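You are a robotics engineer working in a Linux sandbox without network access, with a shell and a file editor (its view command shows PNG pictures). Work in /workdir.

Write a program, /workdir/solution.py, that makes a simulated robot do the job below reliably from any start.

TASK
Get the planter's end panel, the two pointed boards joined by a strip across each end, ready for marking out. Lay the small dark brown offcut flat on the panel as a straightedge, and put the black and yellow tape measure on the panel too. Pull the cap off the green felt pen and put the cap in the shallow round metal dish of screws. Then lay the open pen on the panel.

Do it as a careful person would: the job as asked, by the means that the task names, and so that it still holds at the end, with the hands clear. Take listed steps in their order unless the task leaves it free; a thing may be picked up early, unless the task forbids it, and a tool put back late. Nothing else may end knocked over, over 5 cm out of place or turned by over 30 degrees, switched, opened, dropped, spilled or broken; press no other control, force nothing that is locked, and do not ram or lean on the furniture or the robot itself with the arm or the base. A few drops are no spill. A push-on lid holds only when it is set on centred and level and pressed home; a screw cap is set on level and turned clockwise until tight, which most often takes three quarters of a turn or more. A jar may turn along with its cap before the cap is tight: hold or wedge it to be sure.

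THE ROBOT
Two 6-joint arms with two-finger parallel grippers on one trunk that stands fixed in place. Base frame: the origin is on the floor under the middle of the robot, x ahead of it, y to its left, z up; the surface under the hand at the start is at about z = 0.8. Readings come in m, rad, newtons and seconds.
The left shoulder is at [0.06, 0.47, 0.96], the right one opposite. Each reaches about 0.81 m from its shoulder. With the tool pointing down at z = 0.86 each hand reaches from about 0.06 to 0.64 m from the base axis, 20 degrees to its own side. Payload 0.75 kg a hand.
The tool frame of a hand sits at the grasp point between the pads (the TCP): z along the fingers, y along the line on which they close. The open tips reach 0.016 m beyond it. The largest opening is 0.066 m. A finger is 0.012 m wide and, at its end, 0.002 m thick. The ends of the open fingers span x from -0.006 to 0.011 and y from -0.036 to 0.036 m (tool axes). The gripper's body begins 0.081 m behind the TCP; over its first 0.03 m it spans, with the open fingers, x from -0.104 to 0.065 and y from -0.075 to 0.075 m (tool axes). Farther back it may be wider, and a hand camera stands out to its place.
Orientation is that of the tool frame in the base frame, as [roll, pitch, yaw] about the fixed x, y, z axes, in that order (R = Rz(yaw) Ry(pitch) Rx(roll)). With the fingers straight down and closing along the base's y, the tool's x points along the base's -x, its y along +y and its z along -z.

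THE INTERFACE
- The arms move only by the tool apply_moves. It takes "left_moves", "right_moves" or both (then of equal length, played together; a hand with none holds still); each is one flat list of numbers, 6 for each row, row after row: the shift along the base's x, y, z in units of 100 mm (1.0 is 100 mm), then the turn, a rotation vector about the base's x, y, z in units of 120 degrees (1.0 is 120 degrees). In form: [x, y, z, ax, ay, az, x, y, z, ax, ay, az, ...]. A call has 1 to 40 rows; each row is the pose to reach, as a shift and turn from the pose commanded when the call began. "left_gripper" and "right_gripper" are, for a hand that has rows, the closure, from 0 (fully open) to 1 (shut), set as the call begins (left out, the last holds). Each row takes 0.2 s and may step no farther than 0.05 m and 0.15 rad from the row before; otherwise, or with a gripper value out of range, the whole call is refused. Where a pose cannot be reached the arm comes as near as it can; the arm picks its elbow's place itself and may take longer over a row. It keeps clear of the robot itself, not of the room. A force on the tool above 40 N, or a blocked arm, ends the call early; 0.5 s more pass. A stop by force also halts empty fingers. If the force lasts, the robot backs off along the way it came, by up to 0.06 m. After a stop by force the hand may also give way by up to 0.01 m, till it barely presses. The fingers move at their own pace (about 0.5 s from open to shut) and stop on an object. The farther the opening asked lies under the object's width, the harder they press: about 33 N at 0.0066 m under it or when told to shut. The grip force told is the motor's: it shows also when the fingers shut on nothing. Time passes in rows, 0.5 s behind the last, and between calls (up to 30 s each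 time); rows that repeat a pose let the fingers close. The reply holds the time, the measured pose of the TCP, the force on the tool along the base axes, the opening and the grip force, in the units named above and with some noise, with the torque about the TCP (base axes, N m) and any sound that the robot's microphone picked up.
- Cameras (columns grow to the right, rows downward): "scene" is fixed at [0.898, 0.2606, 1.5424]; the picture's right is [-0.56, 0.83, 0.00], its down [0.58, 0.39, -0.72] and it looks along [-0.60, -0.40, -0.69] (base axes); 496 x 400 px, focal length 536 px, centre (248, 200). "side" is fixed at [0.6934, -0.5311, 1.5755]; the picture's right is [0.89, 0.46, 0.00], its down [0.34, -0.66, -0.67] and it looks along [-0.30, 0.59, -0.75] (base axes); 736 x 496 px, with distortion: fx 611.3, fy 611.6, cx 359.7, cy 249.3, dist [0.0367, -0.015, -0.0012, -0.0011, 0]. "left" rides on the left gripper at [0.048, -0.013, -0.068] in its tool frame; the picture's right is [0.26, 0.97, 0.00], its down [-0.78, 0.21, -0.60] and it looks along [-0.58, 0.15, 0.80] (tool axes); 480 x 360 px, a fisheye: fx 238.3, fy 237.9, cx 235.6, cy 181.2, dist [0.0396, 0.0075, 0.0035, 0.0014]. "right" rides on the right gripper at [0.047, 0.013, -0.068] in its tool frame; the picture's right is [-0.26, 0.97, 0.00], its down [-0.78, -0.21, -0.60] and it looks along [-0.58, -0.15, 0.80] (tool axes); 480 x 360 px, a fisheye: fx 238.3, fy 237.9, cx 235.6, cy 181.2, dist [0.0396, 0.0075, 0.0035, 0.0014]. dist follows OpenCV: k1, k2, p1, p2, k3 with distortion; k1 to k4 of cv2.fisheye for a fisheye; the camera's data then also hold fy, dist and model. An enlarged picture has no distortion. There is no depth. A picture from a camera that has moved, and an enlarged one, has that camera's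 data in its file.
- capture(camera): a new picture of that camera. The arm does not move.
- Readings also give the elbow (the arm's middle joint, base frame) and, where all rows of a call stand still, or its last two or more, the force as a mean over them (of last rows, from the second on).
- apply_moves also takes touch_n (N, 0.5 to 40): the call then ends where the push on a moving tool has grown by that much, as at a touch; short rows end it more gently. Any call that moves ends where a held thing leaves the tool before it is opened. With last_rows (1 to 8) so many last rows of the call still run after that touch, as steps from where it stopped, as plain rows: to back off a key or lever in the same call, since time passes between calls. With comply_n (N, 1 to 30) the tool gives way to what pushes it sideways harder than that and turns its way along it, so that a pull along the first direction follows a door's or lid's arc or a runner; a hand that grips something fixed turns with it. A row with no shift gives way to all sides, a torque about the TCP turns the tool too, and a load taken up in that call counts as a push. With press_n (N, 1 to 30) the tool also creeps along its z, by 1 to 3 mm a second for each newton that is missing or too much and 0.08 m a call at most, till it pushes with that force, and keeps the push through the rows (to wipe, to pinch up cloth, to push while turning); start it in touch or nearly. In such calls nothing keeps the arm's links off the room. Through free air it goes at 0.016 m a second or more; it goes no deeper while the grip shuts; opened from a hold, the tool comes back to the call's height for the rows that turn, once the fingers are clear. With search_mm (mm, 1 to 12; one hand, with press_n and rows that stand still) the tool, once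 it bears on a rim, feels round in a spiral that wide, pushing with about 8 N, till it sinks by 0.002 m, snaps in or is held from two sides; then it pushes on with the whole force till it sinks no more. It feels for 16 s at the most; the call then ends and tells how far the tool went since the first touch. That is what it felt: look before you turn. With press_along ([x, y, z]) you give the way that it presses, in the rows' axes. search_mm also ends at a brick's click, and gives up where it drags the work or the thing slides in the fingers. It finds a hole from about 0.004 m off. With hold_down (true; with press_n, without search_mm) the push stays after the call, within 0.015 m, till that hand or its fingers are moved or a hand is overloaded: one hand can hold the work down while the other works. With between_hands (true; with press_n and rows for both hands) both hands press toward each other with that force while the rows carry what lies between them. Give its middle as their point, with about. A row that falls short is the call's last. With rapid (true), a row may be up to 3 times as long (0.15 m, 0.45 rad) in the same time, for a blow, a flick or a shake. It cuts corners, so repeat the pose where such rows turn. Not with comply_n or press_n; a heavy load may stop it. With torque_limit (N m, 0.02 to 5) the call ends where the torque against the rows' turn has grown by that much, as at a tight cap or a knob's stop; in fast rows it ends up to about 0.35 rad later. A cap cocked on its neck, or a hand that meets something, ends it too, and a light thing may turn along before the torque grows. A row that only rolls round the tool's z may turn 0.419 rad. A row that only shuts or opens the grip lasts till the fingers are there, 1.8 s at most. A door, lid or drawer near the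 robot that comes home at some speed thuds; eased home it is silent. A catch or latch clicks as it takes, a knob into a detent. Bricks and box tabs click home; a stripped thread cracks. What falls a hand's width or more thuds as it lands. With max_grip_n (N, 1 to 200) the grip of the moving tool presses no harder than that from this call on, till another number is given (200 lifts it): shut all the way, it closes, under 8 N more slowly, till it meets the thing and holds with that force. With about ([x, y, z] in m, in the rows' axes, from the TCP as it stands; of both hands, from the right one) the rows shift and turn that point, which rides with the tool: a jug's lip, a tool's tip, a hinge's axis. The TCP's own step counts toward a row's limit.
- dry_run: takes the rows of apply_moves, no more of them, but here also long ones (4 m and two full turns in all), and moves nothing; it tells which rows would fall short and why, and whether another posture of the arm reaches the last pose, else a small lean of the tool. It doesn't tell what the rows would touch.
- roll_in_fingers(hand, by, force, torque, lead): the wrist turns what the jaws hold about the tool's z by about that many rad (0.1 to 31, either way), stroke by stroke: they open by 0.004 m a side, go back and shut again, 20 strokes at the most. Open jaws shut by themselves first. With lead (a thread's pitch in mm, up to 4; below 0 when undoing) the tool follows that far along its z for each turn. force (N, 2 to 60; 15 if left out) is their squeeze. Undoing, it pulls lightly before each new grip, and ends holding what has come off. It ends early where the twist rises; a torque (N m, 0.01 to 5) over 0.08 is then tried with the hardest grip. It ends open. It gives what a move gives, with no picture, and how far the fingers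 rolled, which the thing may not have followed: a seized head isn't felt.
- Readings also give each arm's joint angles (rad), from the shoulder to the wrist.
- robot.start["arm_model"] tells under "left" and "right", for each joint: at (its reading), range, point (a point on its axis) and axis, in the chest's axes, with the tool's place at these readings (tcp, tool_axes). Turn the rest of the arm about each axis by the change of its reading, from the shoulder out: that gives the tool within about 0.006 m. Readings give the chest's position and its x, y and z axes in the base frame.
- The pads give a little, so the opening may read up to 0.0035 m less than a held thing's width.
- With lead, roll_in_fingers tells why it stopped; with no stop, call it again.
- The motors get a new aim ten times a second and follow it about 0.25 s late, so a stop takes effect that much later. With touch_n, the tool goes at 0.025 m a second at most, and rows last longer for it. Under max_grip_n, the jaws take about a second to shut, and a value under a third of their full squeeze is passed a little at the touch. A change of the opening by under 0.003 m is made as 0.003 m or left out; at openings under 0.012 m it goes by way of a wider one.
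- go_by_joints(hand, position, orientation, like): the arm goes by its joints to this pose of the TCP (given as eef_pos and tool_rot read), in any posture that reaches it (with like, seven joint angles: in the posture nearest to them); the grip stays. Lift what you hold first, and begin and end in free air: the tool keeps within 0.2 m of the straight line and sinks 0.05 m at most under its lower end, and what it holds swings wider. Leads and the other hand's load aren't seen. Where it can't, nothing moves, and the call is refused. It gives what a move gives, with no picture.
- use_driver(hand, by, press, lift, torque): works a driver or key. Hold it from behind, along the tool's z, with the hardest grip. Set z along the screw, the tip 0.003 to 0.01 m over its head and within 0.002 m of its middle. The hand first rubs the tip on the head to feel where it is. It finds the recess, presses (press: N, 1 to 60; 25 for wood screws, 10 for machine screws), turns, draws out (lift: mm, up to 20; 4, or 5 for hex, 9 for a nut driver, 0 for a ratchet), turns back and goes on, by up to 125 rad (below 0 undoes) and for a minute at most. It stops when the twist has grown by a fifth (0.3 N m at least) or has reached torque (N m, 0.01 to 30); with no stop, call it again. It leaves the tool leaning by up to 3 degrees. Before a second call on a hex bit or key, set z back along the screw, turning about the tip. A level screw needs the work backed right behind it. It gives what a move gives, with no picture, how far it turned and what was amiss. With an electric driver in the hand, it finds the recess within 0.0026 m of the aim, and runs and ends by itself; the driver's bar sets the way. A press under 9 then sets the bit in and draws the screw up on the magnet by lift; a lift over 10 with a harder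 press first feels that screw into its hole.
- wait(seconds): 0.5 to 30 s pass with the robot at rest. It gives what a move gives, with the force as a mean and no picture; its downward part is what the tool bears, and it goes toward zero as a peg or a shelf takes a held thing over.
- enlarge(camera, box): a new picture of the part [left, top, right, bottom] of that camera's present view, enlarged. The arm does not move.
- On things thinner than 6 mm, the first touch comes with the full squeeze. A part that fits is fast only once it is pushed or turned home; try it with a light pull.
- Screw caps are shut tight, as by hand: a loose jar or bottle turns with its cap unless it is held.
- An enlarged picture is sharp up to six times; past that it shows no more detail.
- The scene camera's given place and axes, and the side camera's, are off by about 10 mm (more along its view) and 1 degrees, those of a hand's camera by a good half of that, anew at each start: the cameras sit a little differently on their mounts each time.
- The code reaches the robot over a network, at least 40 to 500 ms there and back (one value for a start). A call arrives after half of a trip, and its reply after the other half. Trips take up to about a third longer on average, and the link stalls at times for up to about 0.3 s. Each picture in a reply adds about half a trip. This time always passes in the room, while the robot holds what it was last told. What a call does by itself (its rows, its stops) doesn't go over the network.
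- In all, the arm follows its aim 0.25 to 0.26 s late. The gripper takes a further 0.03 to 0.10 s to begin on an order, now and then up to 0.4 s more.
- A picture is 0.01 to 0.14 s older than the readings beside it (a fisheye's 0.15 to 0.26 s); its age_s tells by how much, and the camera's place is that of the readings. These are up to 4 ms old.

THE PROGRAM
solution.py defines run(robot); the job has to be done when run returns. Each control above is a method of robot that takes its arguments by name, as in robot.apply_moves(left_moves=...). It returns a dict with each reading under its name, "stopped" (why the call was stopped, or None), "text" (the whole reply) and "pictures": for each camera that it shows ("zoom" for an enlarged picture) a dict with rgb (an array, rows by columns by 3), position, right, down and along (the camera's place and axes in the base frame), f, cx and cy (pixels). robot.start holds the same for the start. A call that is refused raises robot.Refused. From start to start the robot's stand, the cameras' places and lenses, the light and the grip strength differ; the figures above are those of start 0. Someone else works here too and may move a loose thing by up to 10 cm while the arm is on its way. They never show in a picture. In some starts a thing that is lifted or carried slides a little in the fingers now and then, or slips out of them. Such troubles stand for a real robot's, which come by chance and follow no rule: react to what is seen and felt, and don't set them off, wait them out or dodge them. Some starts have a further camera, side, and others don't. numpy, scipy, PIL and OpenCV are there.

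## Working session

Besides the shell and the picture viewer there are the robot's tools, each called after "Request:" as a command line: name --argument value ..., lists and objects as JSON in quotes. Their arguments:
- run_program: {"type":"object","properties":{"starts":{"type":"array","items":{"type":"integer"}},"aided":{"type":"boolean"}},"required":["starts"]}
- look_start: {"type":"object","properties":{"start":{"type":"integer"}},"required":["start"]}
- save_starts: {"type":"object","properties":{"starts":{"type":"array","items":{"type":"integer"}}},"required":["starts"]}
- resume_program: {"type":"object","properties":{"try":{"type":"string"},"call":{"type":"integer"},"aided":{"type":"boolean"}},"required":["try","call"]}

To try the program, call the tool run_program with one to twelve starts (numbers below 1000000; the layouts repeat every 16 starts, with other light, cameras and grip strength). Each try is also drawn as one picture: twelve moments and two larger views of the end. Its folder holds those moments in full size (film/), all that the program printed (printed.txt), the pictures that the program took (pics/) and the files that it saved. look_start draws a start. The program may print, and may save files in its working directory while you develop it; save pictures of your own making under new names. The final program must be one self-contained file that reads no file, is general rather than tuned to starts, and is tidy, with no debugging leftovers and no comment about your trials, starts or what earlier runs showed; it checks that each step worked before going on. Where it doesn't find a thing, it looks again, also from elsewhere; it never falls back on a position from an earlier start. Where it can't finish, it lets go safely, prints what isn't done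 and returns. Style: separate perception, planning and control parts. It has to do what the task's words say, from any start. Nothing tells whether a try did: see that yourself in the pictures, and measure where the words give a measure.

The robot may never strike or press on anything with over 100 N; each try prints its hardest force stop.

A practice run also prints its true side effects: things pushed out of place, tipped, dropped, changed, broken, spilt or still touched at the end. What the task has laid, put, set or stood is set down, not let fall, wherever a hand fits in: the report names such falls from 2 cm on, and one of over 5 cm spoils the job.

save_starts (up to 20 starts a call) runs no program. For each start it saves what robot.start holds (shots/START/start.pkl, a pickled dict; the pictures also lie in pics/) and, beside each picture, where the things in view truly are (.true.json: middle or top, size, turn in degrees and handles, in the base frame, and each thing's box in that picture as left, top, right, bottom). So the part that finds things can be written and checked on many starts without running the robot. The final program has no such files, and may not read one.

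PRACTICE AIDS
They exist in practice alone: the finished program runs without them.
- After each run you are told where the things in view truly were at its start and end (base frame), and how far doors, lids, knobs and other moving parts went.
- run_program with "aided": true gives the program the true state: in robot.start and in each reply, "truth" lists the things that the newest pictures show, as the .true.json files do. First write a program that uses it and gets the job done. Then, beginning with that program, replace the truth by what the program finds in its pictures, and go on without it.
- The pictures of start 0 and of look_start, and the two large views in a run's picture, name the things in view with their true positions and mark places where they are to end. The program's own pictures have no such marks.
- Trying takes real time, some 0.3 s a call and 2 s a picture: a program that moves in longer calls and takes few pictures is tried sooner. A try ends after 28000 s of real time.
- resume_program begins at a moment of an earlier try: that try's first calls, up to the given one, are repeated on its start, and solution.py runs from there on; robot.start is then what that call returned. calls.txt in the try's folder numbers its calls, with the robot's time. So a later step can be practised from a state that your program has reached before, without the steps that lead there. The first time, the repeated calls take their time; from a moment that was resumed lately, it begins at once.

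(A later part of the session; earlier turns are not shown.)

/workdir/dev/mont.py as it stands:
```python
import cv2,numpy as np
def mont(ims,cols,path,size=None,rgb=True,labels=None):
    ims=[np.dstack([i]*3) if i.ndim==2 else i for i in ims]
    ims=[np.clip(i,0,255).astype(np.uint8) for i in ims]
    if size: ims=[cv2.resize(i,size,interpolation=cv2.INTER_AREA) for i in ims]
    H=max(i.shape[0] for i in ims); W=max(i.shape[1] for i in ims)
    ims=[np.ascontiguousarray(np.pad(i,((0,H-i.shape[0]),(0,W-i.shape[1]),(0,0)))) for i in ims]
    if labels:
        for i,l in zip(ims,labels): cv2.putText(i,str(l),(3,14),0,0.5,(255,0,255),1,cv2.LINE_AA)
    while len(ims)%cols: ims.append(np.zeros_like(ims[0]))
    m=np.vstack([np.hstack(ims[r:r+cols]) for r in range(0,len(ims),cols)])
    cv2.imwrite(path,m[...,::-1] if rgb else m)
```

View /workdir/runs/032_start61/film.png

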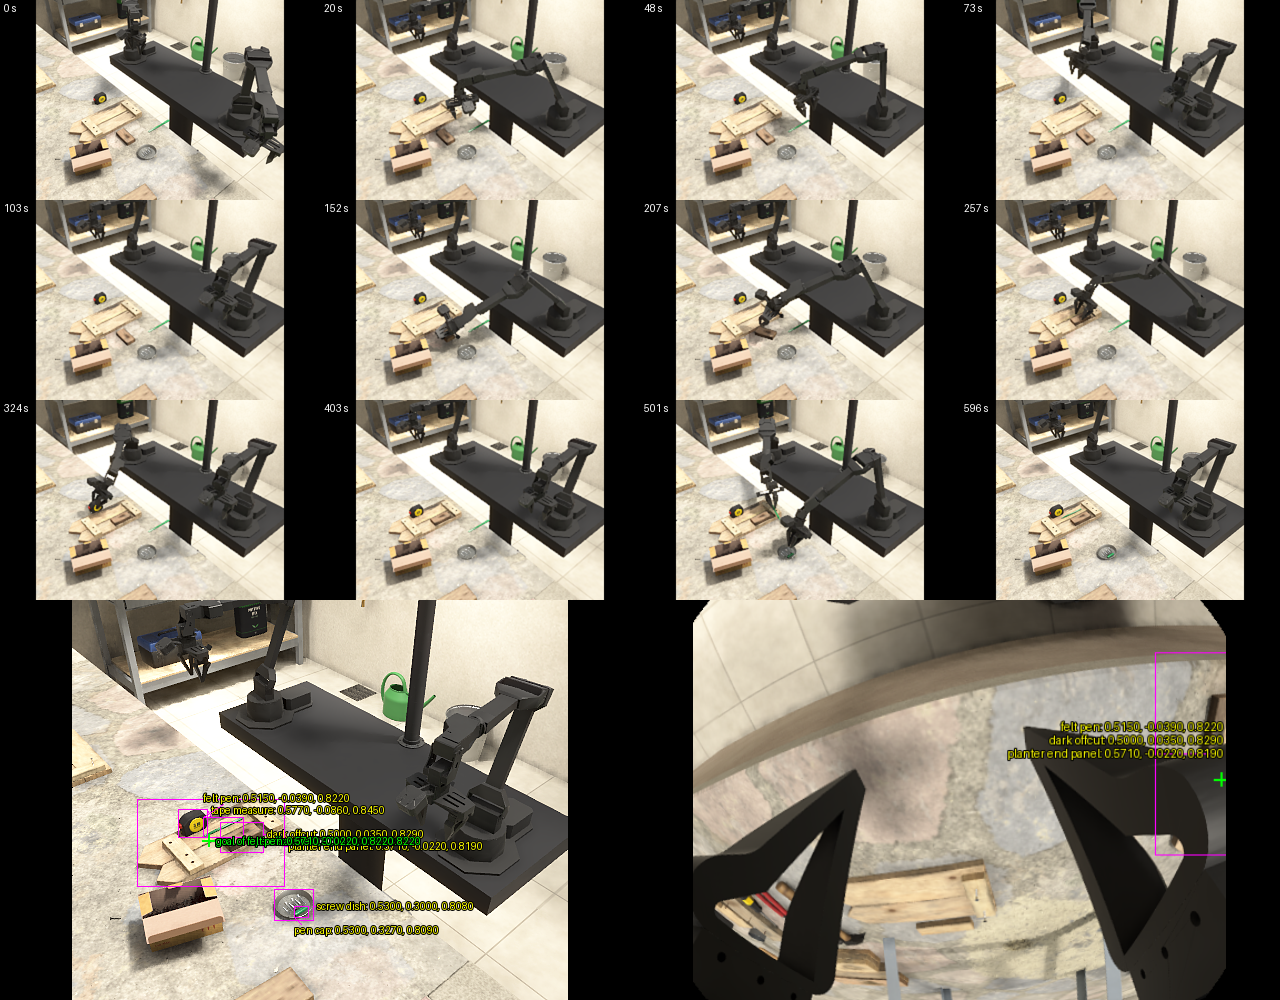

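View /workdir/runs/033_start65/film.png

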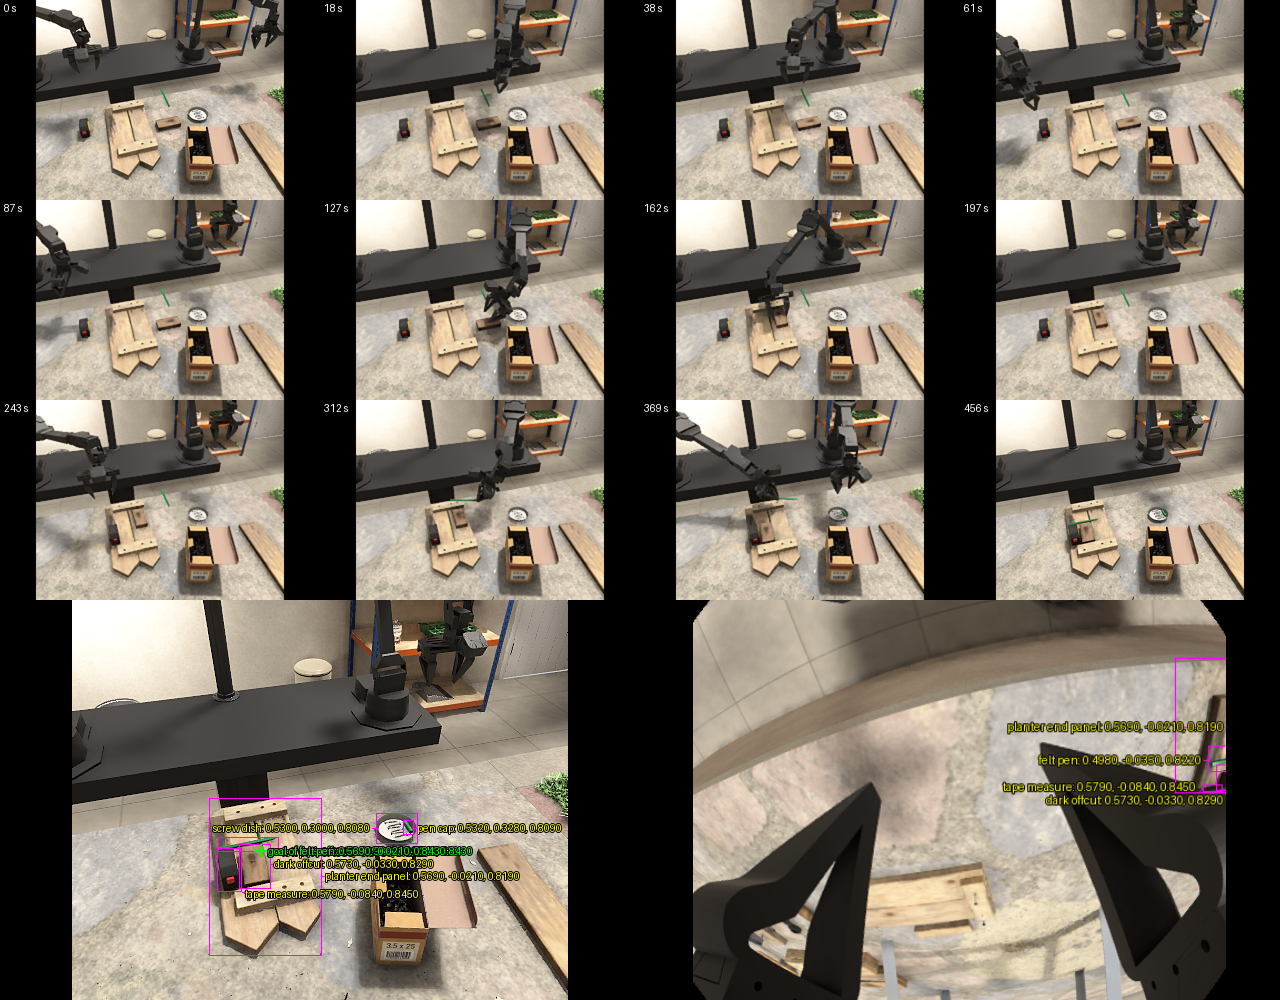

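```bash
cd /workdir/dev && python -c "
import cv2,glob
from mont import mont
f=sorted(glob.glob('/workdir/runs/033_start65/pics/*zoom.png'))
print(len(f))
mont([cv2.imread(x)[...,::-1] for x in f[:12]+f[-4:]],4,'/tmp/m.png',size=(400,300),labels=[x.split('/')[-1] for x in f[:12]+f[-4:]])
f=sorted(glob.glob('/workdir/runs/033_start63/pics/*zoom.png'))
print([x.split('/')[-1][:3] for x in f])
f=[x for x in f if int(x.split('/')[-1][:3])>190][:16]
mont([cv2.imread(x)[...,::-1] for x in f],4,'/tmp/m2.png',size=(400,300),labels=[x.split('/')[-1] for x in f])
"
```

```text
38
['070', '071', '084', '085', '094', '095', '122', '123', '132', '133', '141', '142', '155', '156', '162', '163', '182', '183', '191', '192', '205', '206', '213', '214', '237', '238', '244', '245', '261', '262', '268', '269', '290', '299', '300', '321', '330', '331', '350', '351', '360', '367', '369', '370', '371']
```

View /tmp/m.png

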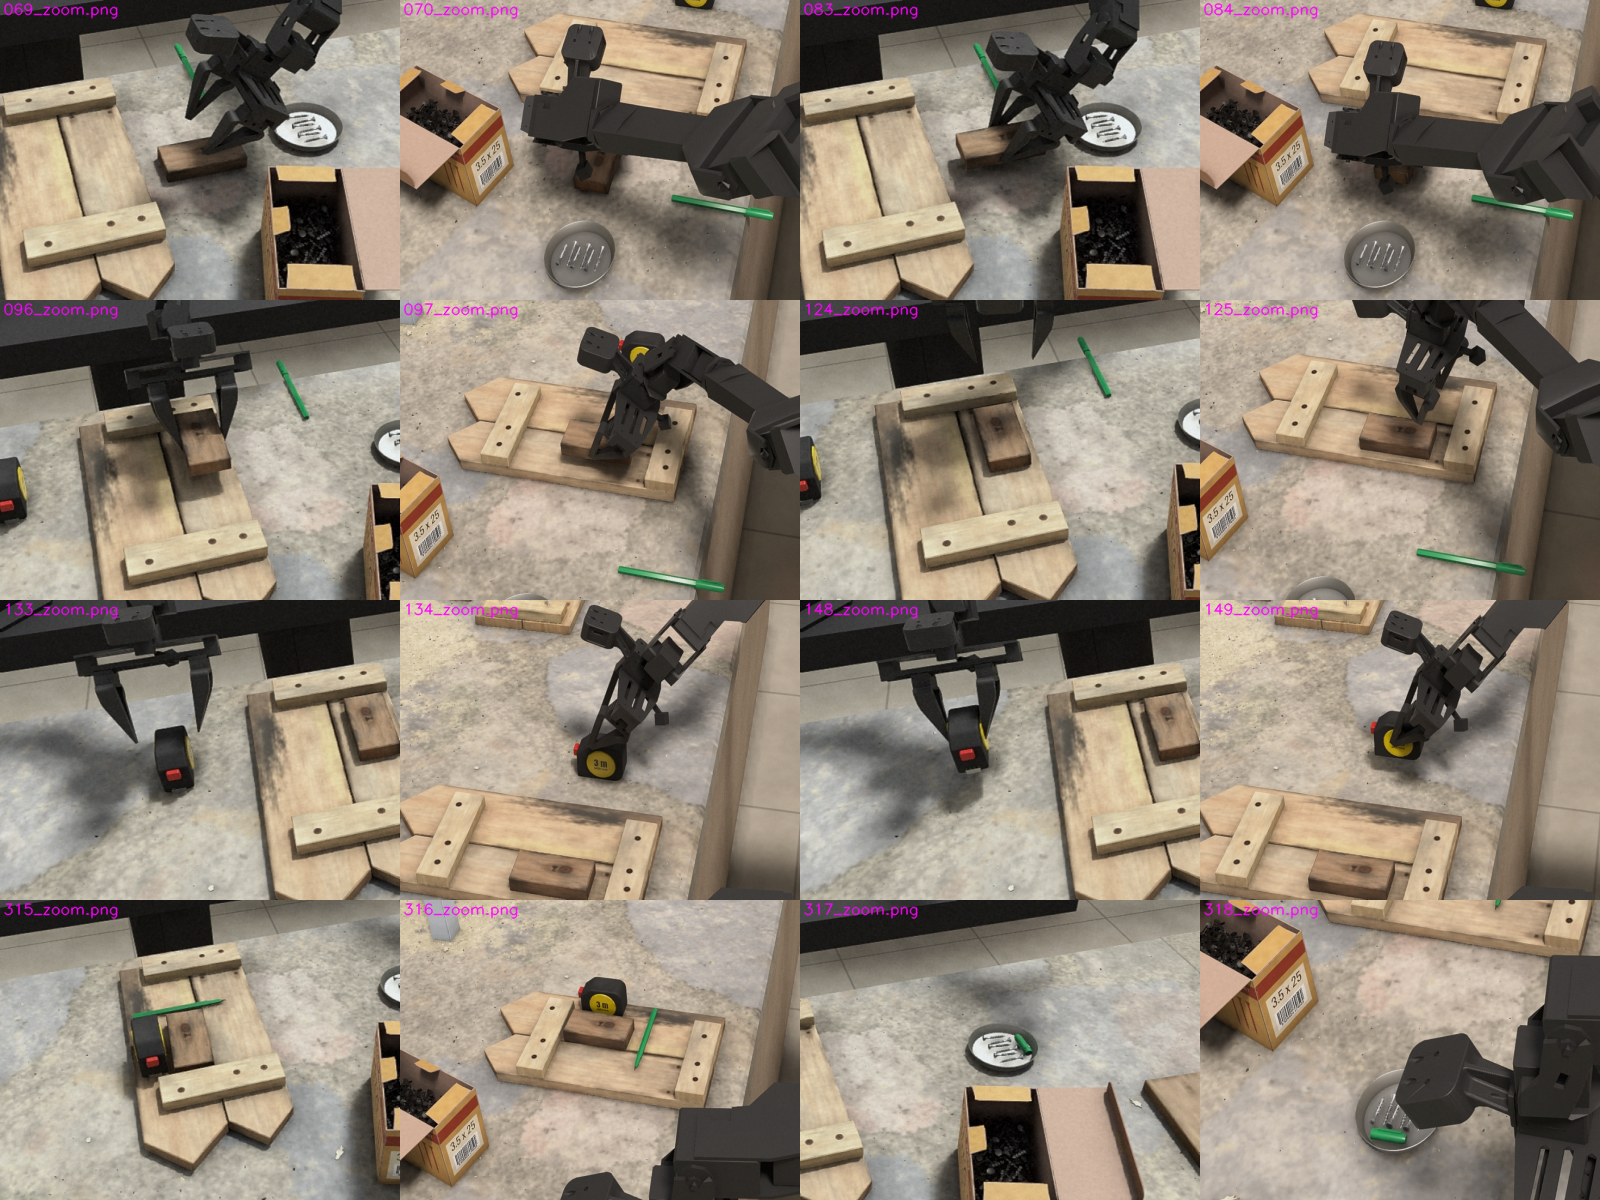

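View /tmp/m2.png

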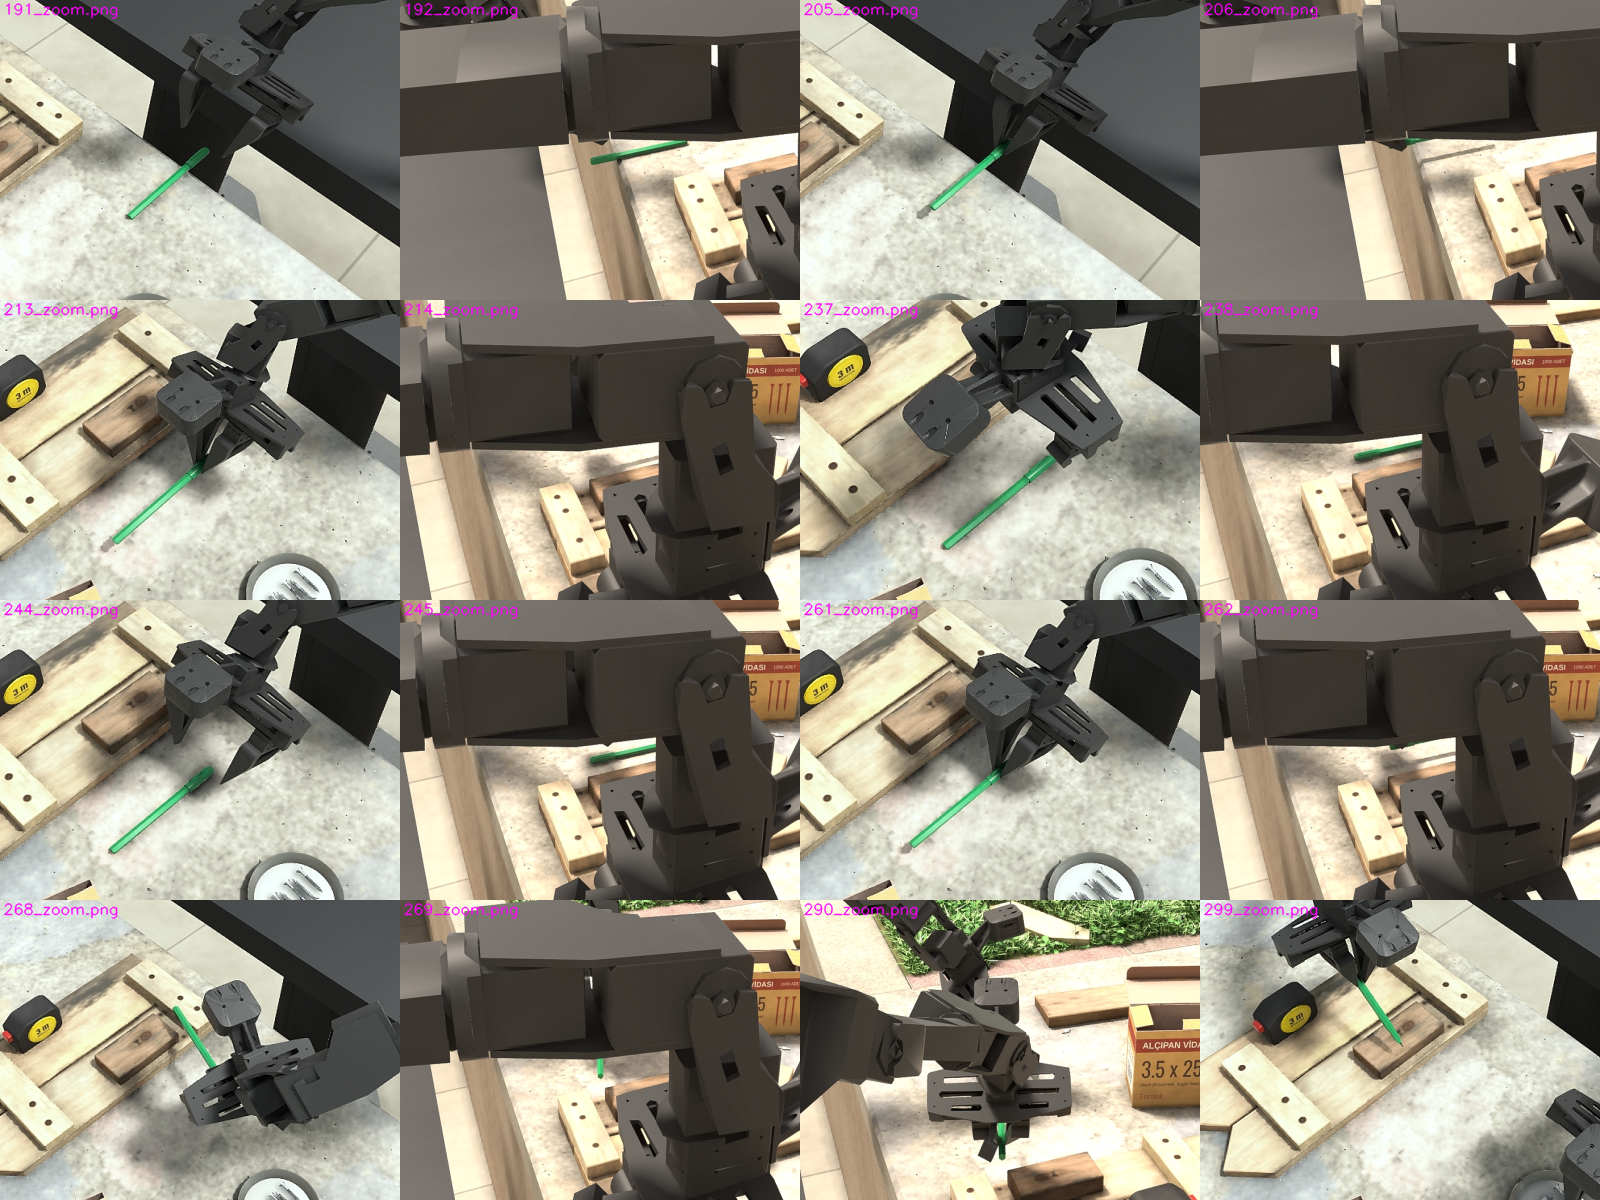

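```bash
cd /workdir && md5sum solution.py /tmp/final_v2.py && wc -l solution.py && python3 -c "import ast;ast.parse(open('solution.py').read());print('parses')" && grep -nE "open\(|imwrite|imread|pickle|np\.(save|load)|truth|\.save\(|DEBUG|TODO|trial|start [0-9]" solution.py; grep -nE "^(import|from) " solution.py; grep -n "^def run" solution.py
```

```text
a5070e0ded18e8440e65c7338adb4a63  solution.py
a5070e0ded18e8440e65c7338adb4a63  /tmp/final_v2.py
1848 solution.py
parses
8:import copy
9:import itertools
10:import math
11:from contextlib import suppress
12:from dataclasses import dataclass, replace
13:from functools import cached_property, lru_cache
15:import cv2
16:import numpy as np
17:from scipy import ndimage
18:from scipy.spatial import ConvexHull, KDTree
19:from scipy.spatial.transform import Rotation
1847:def run(robot):
```

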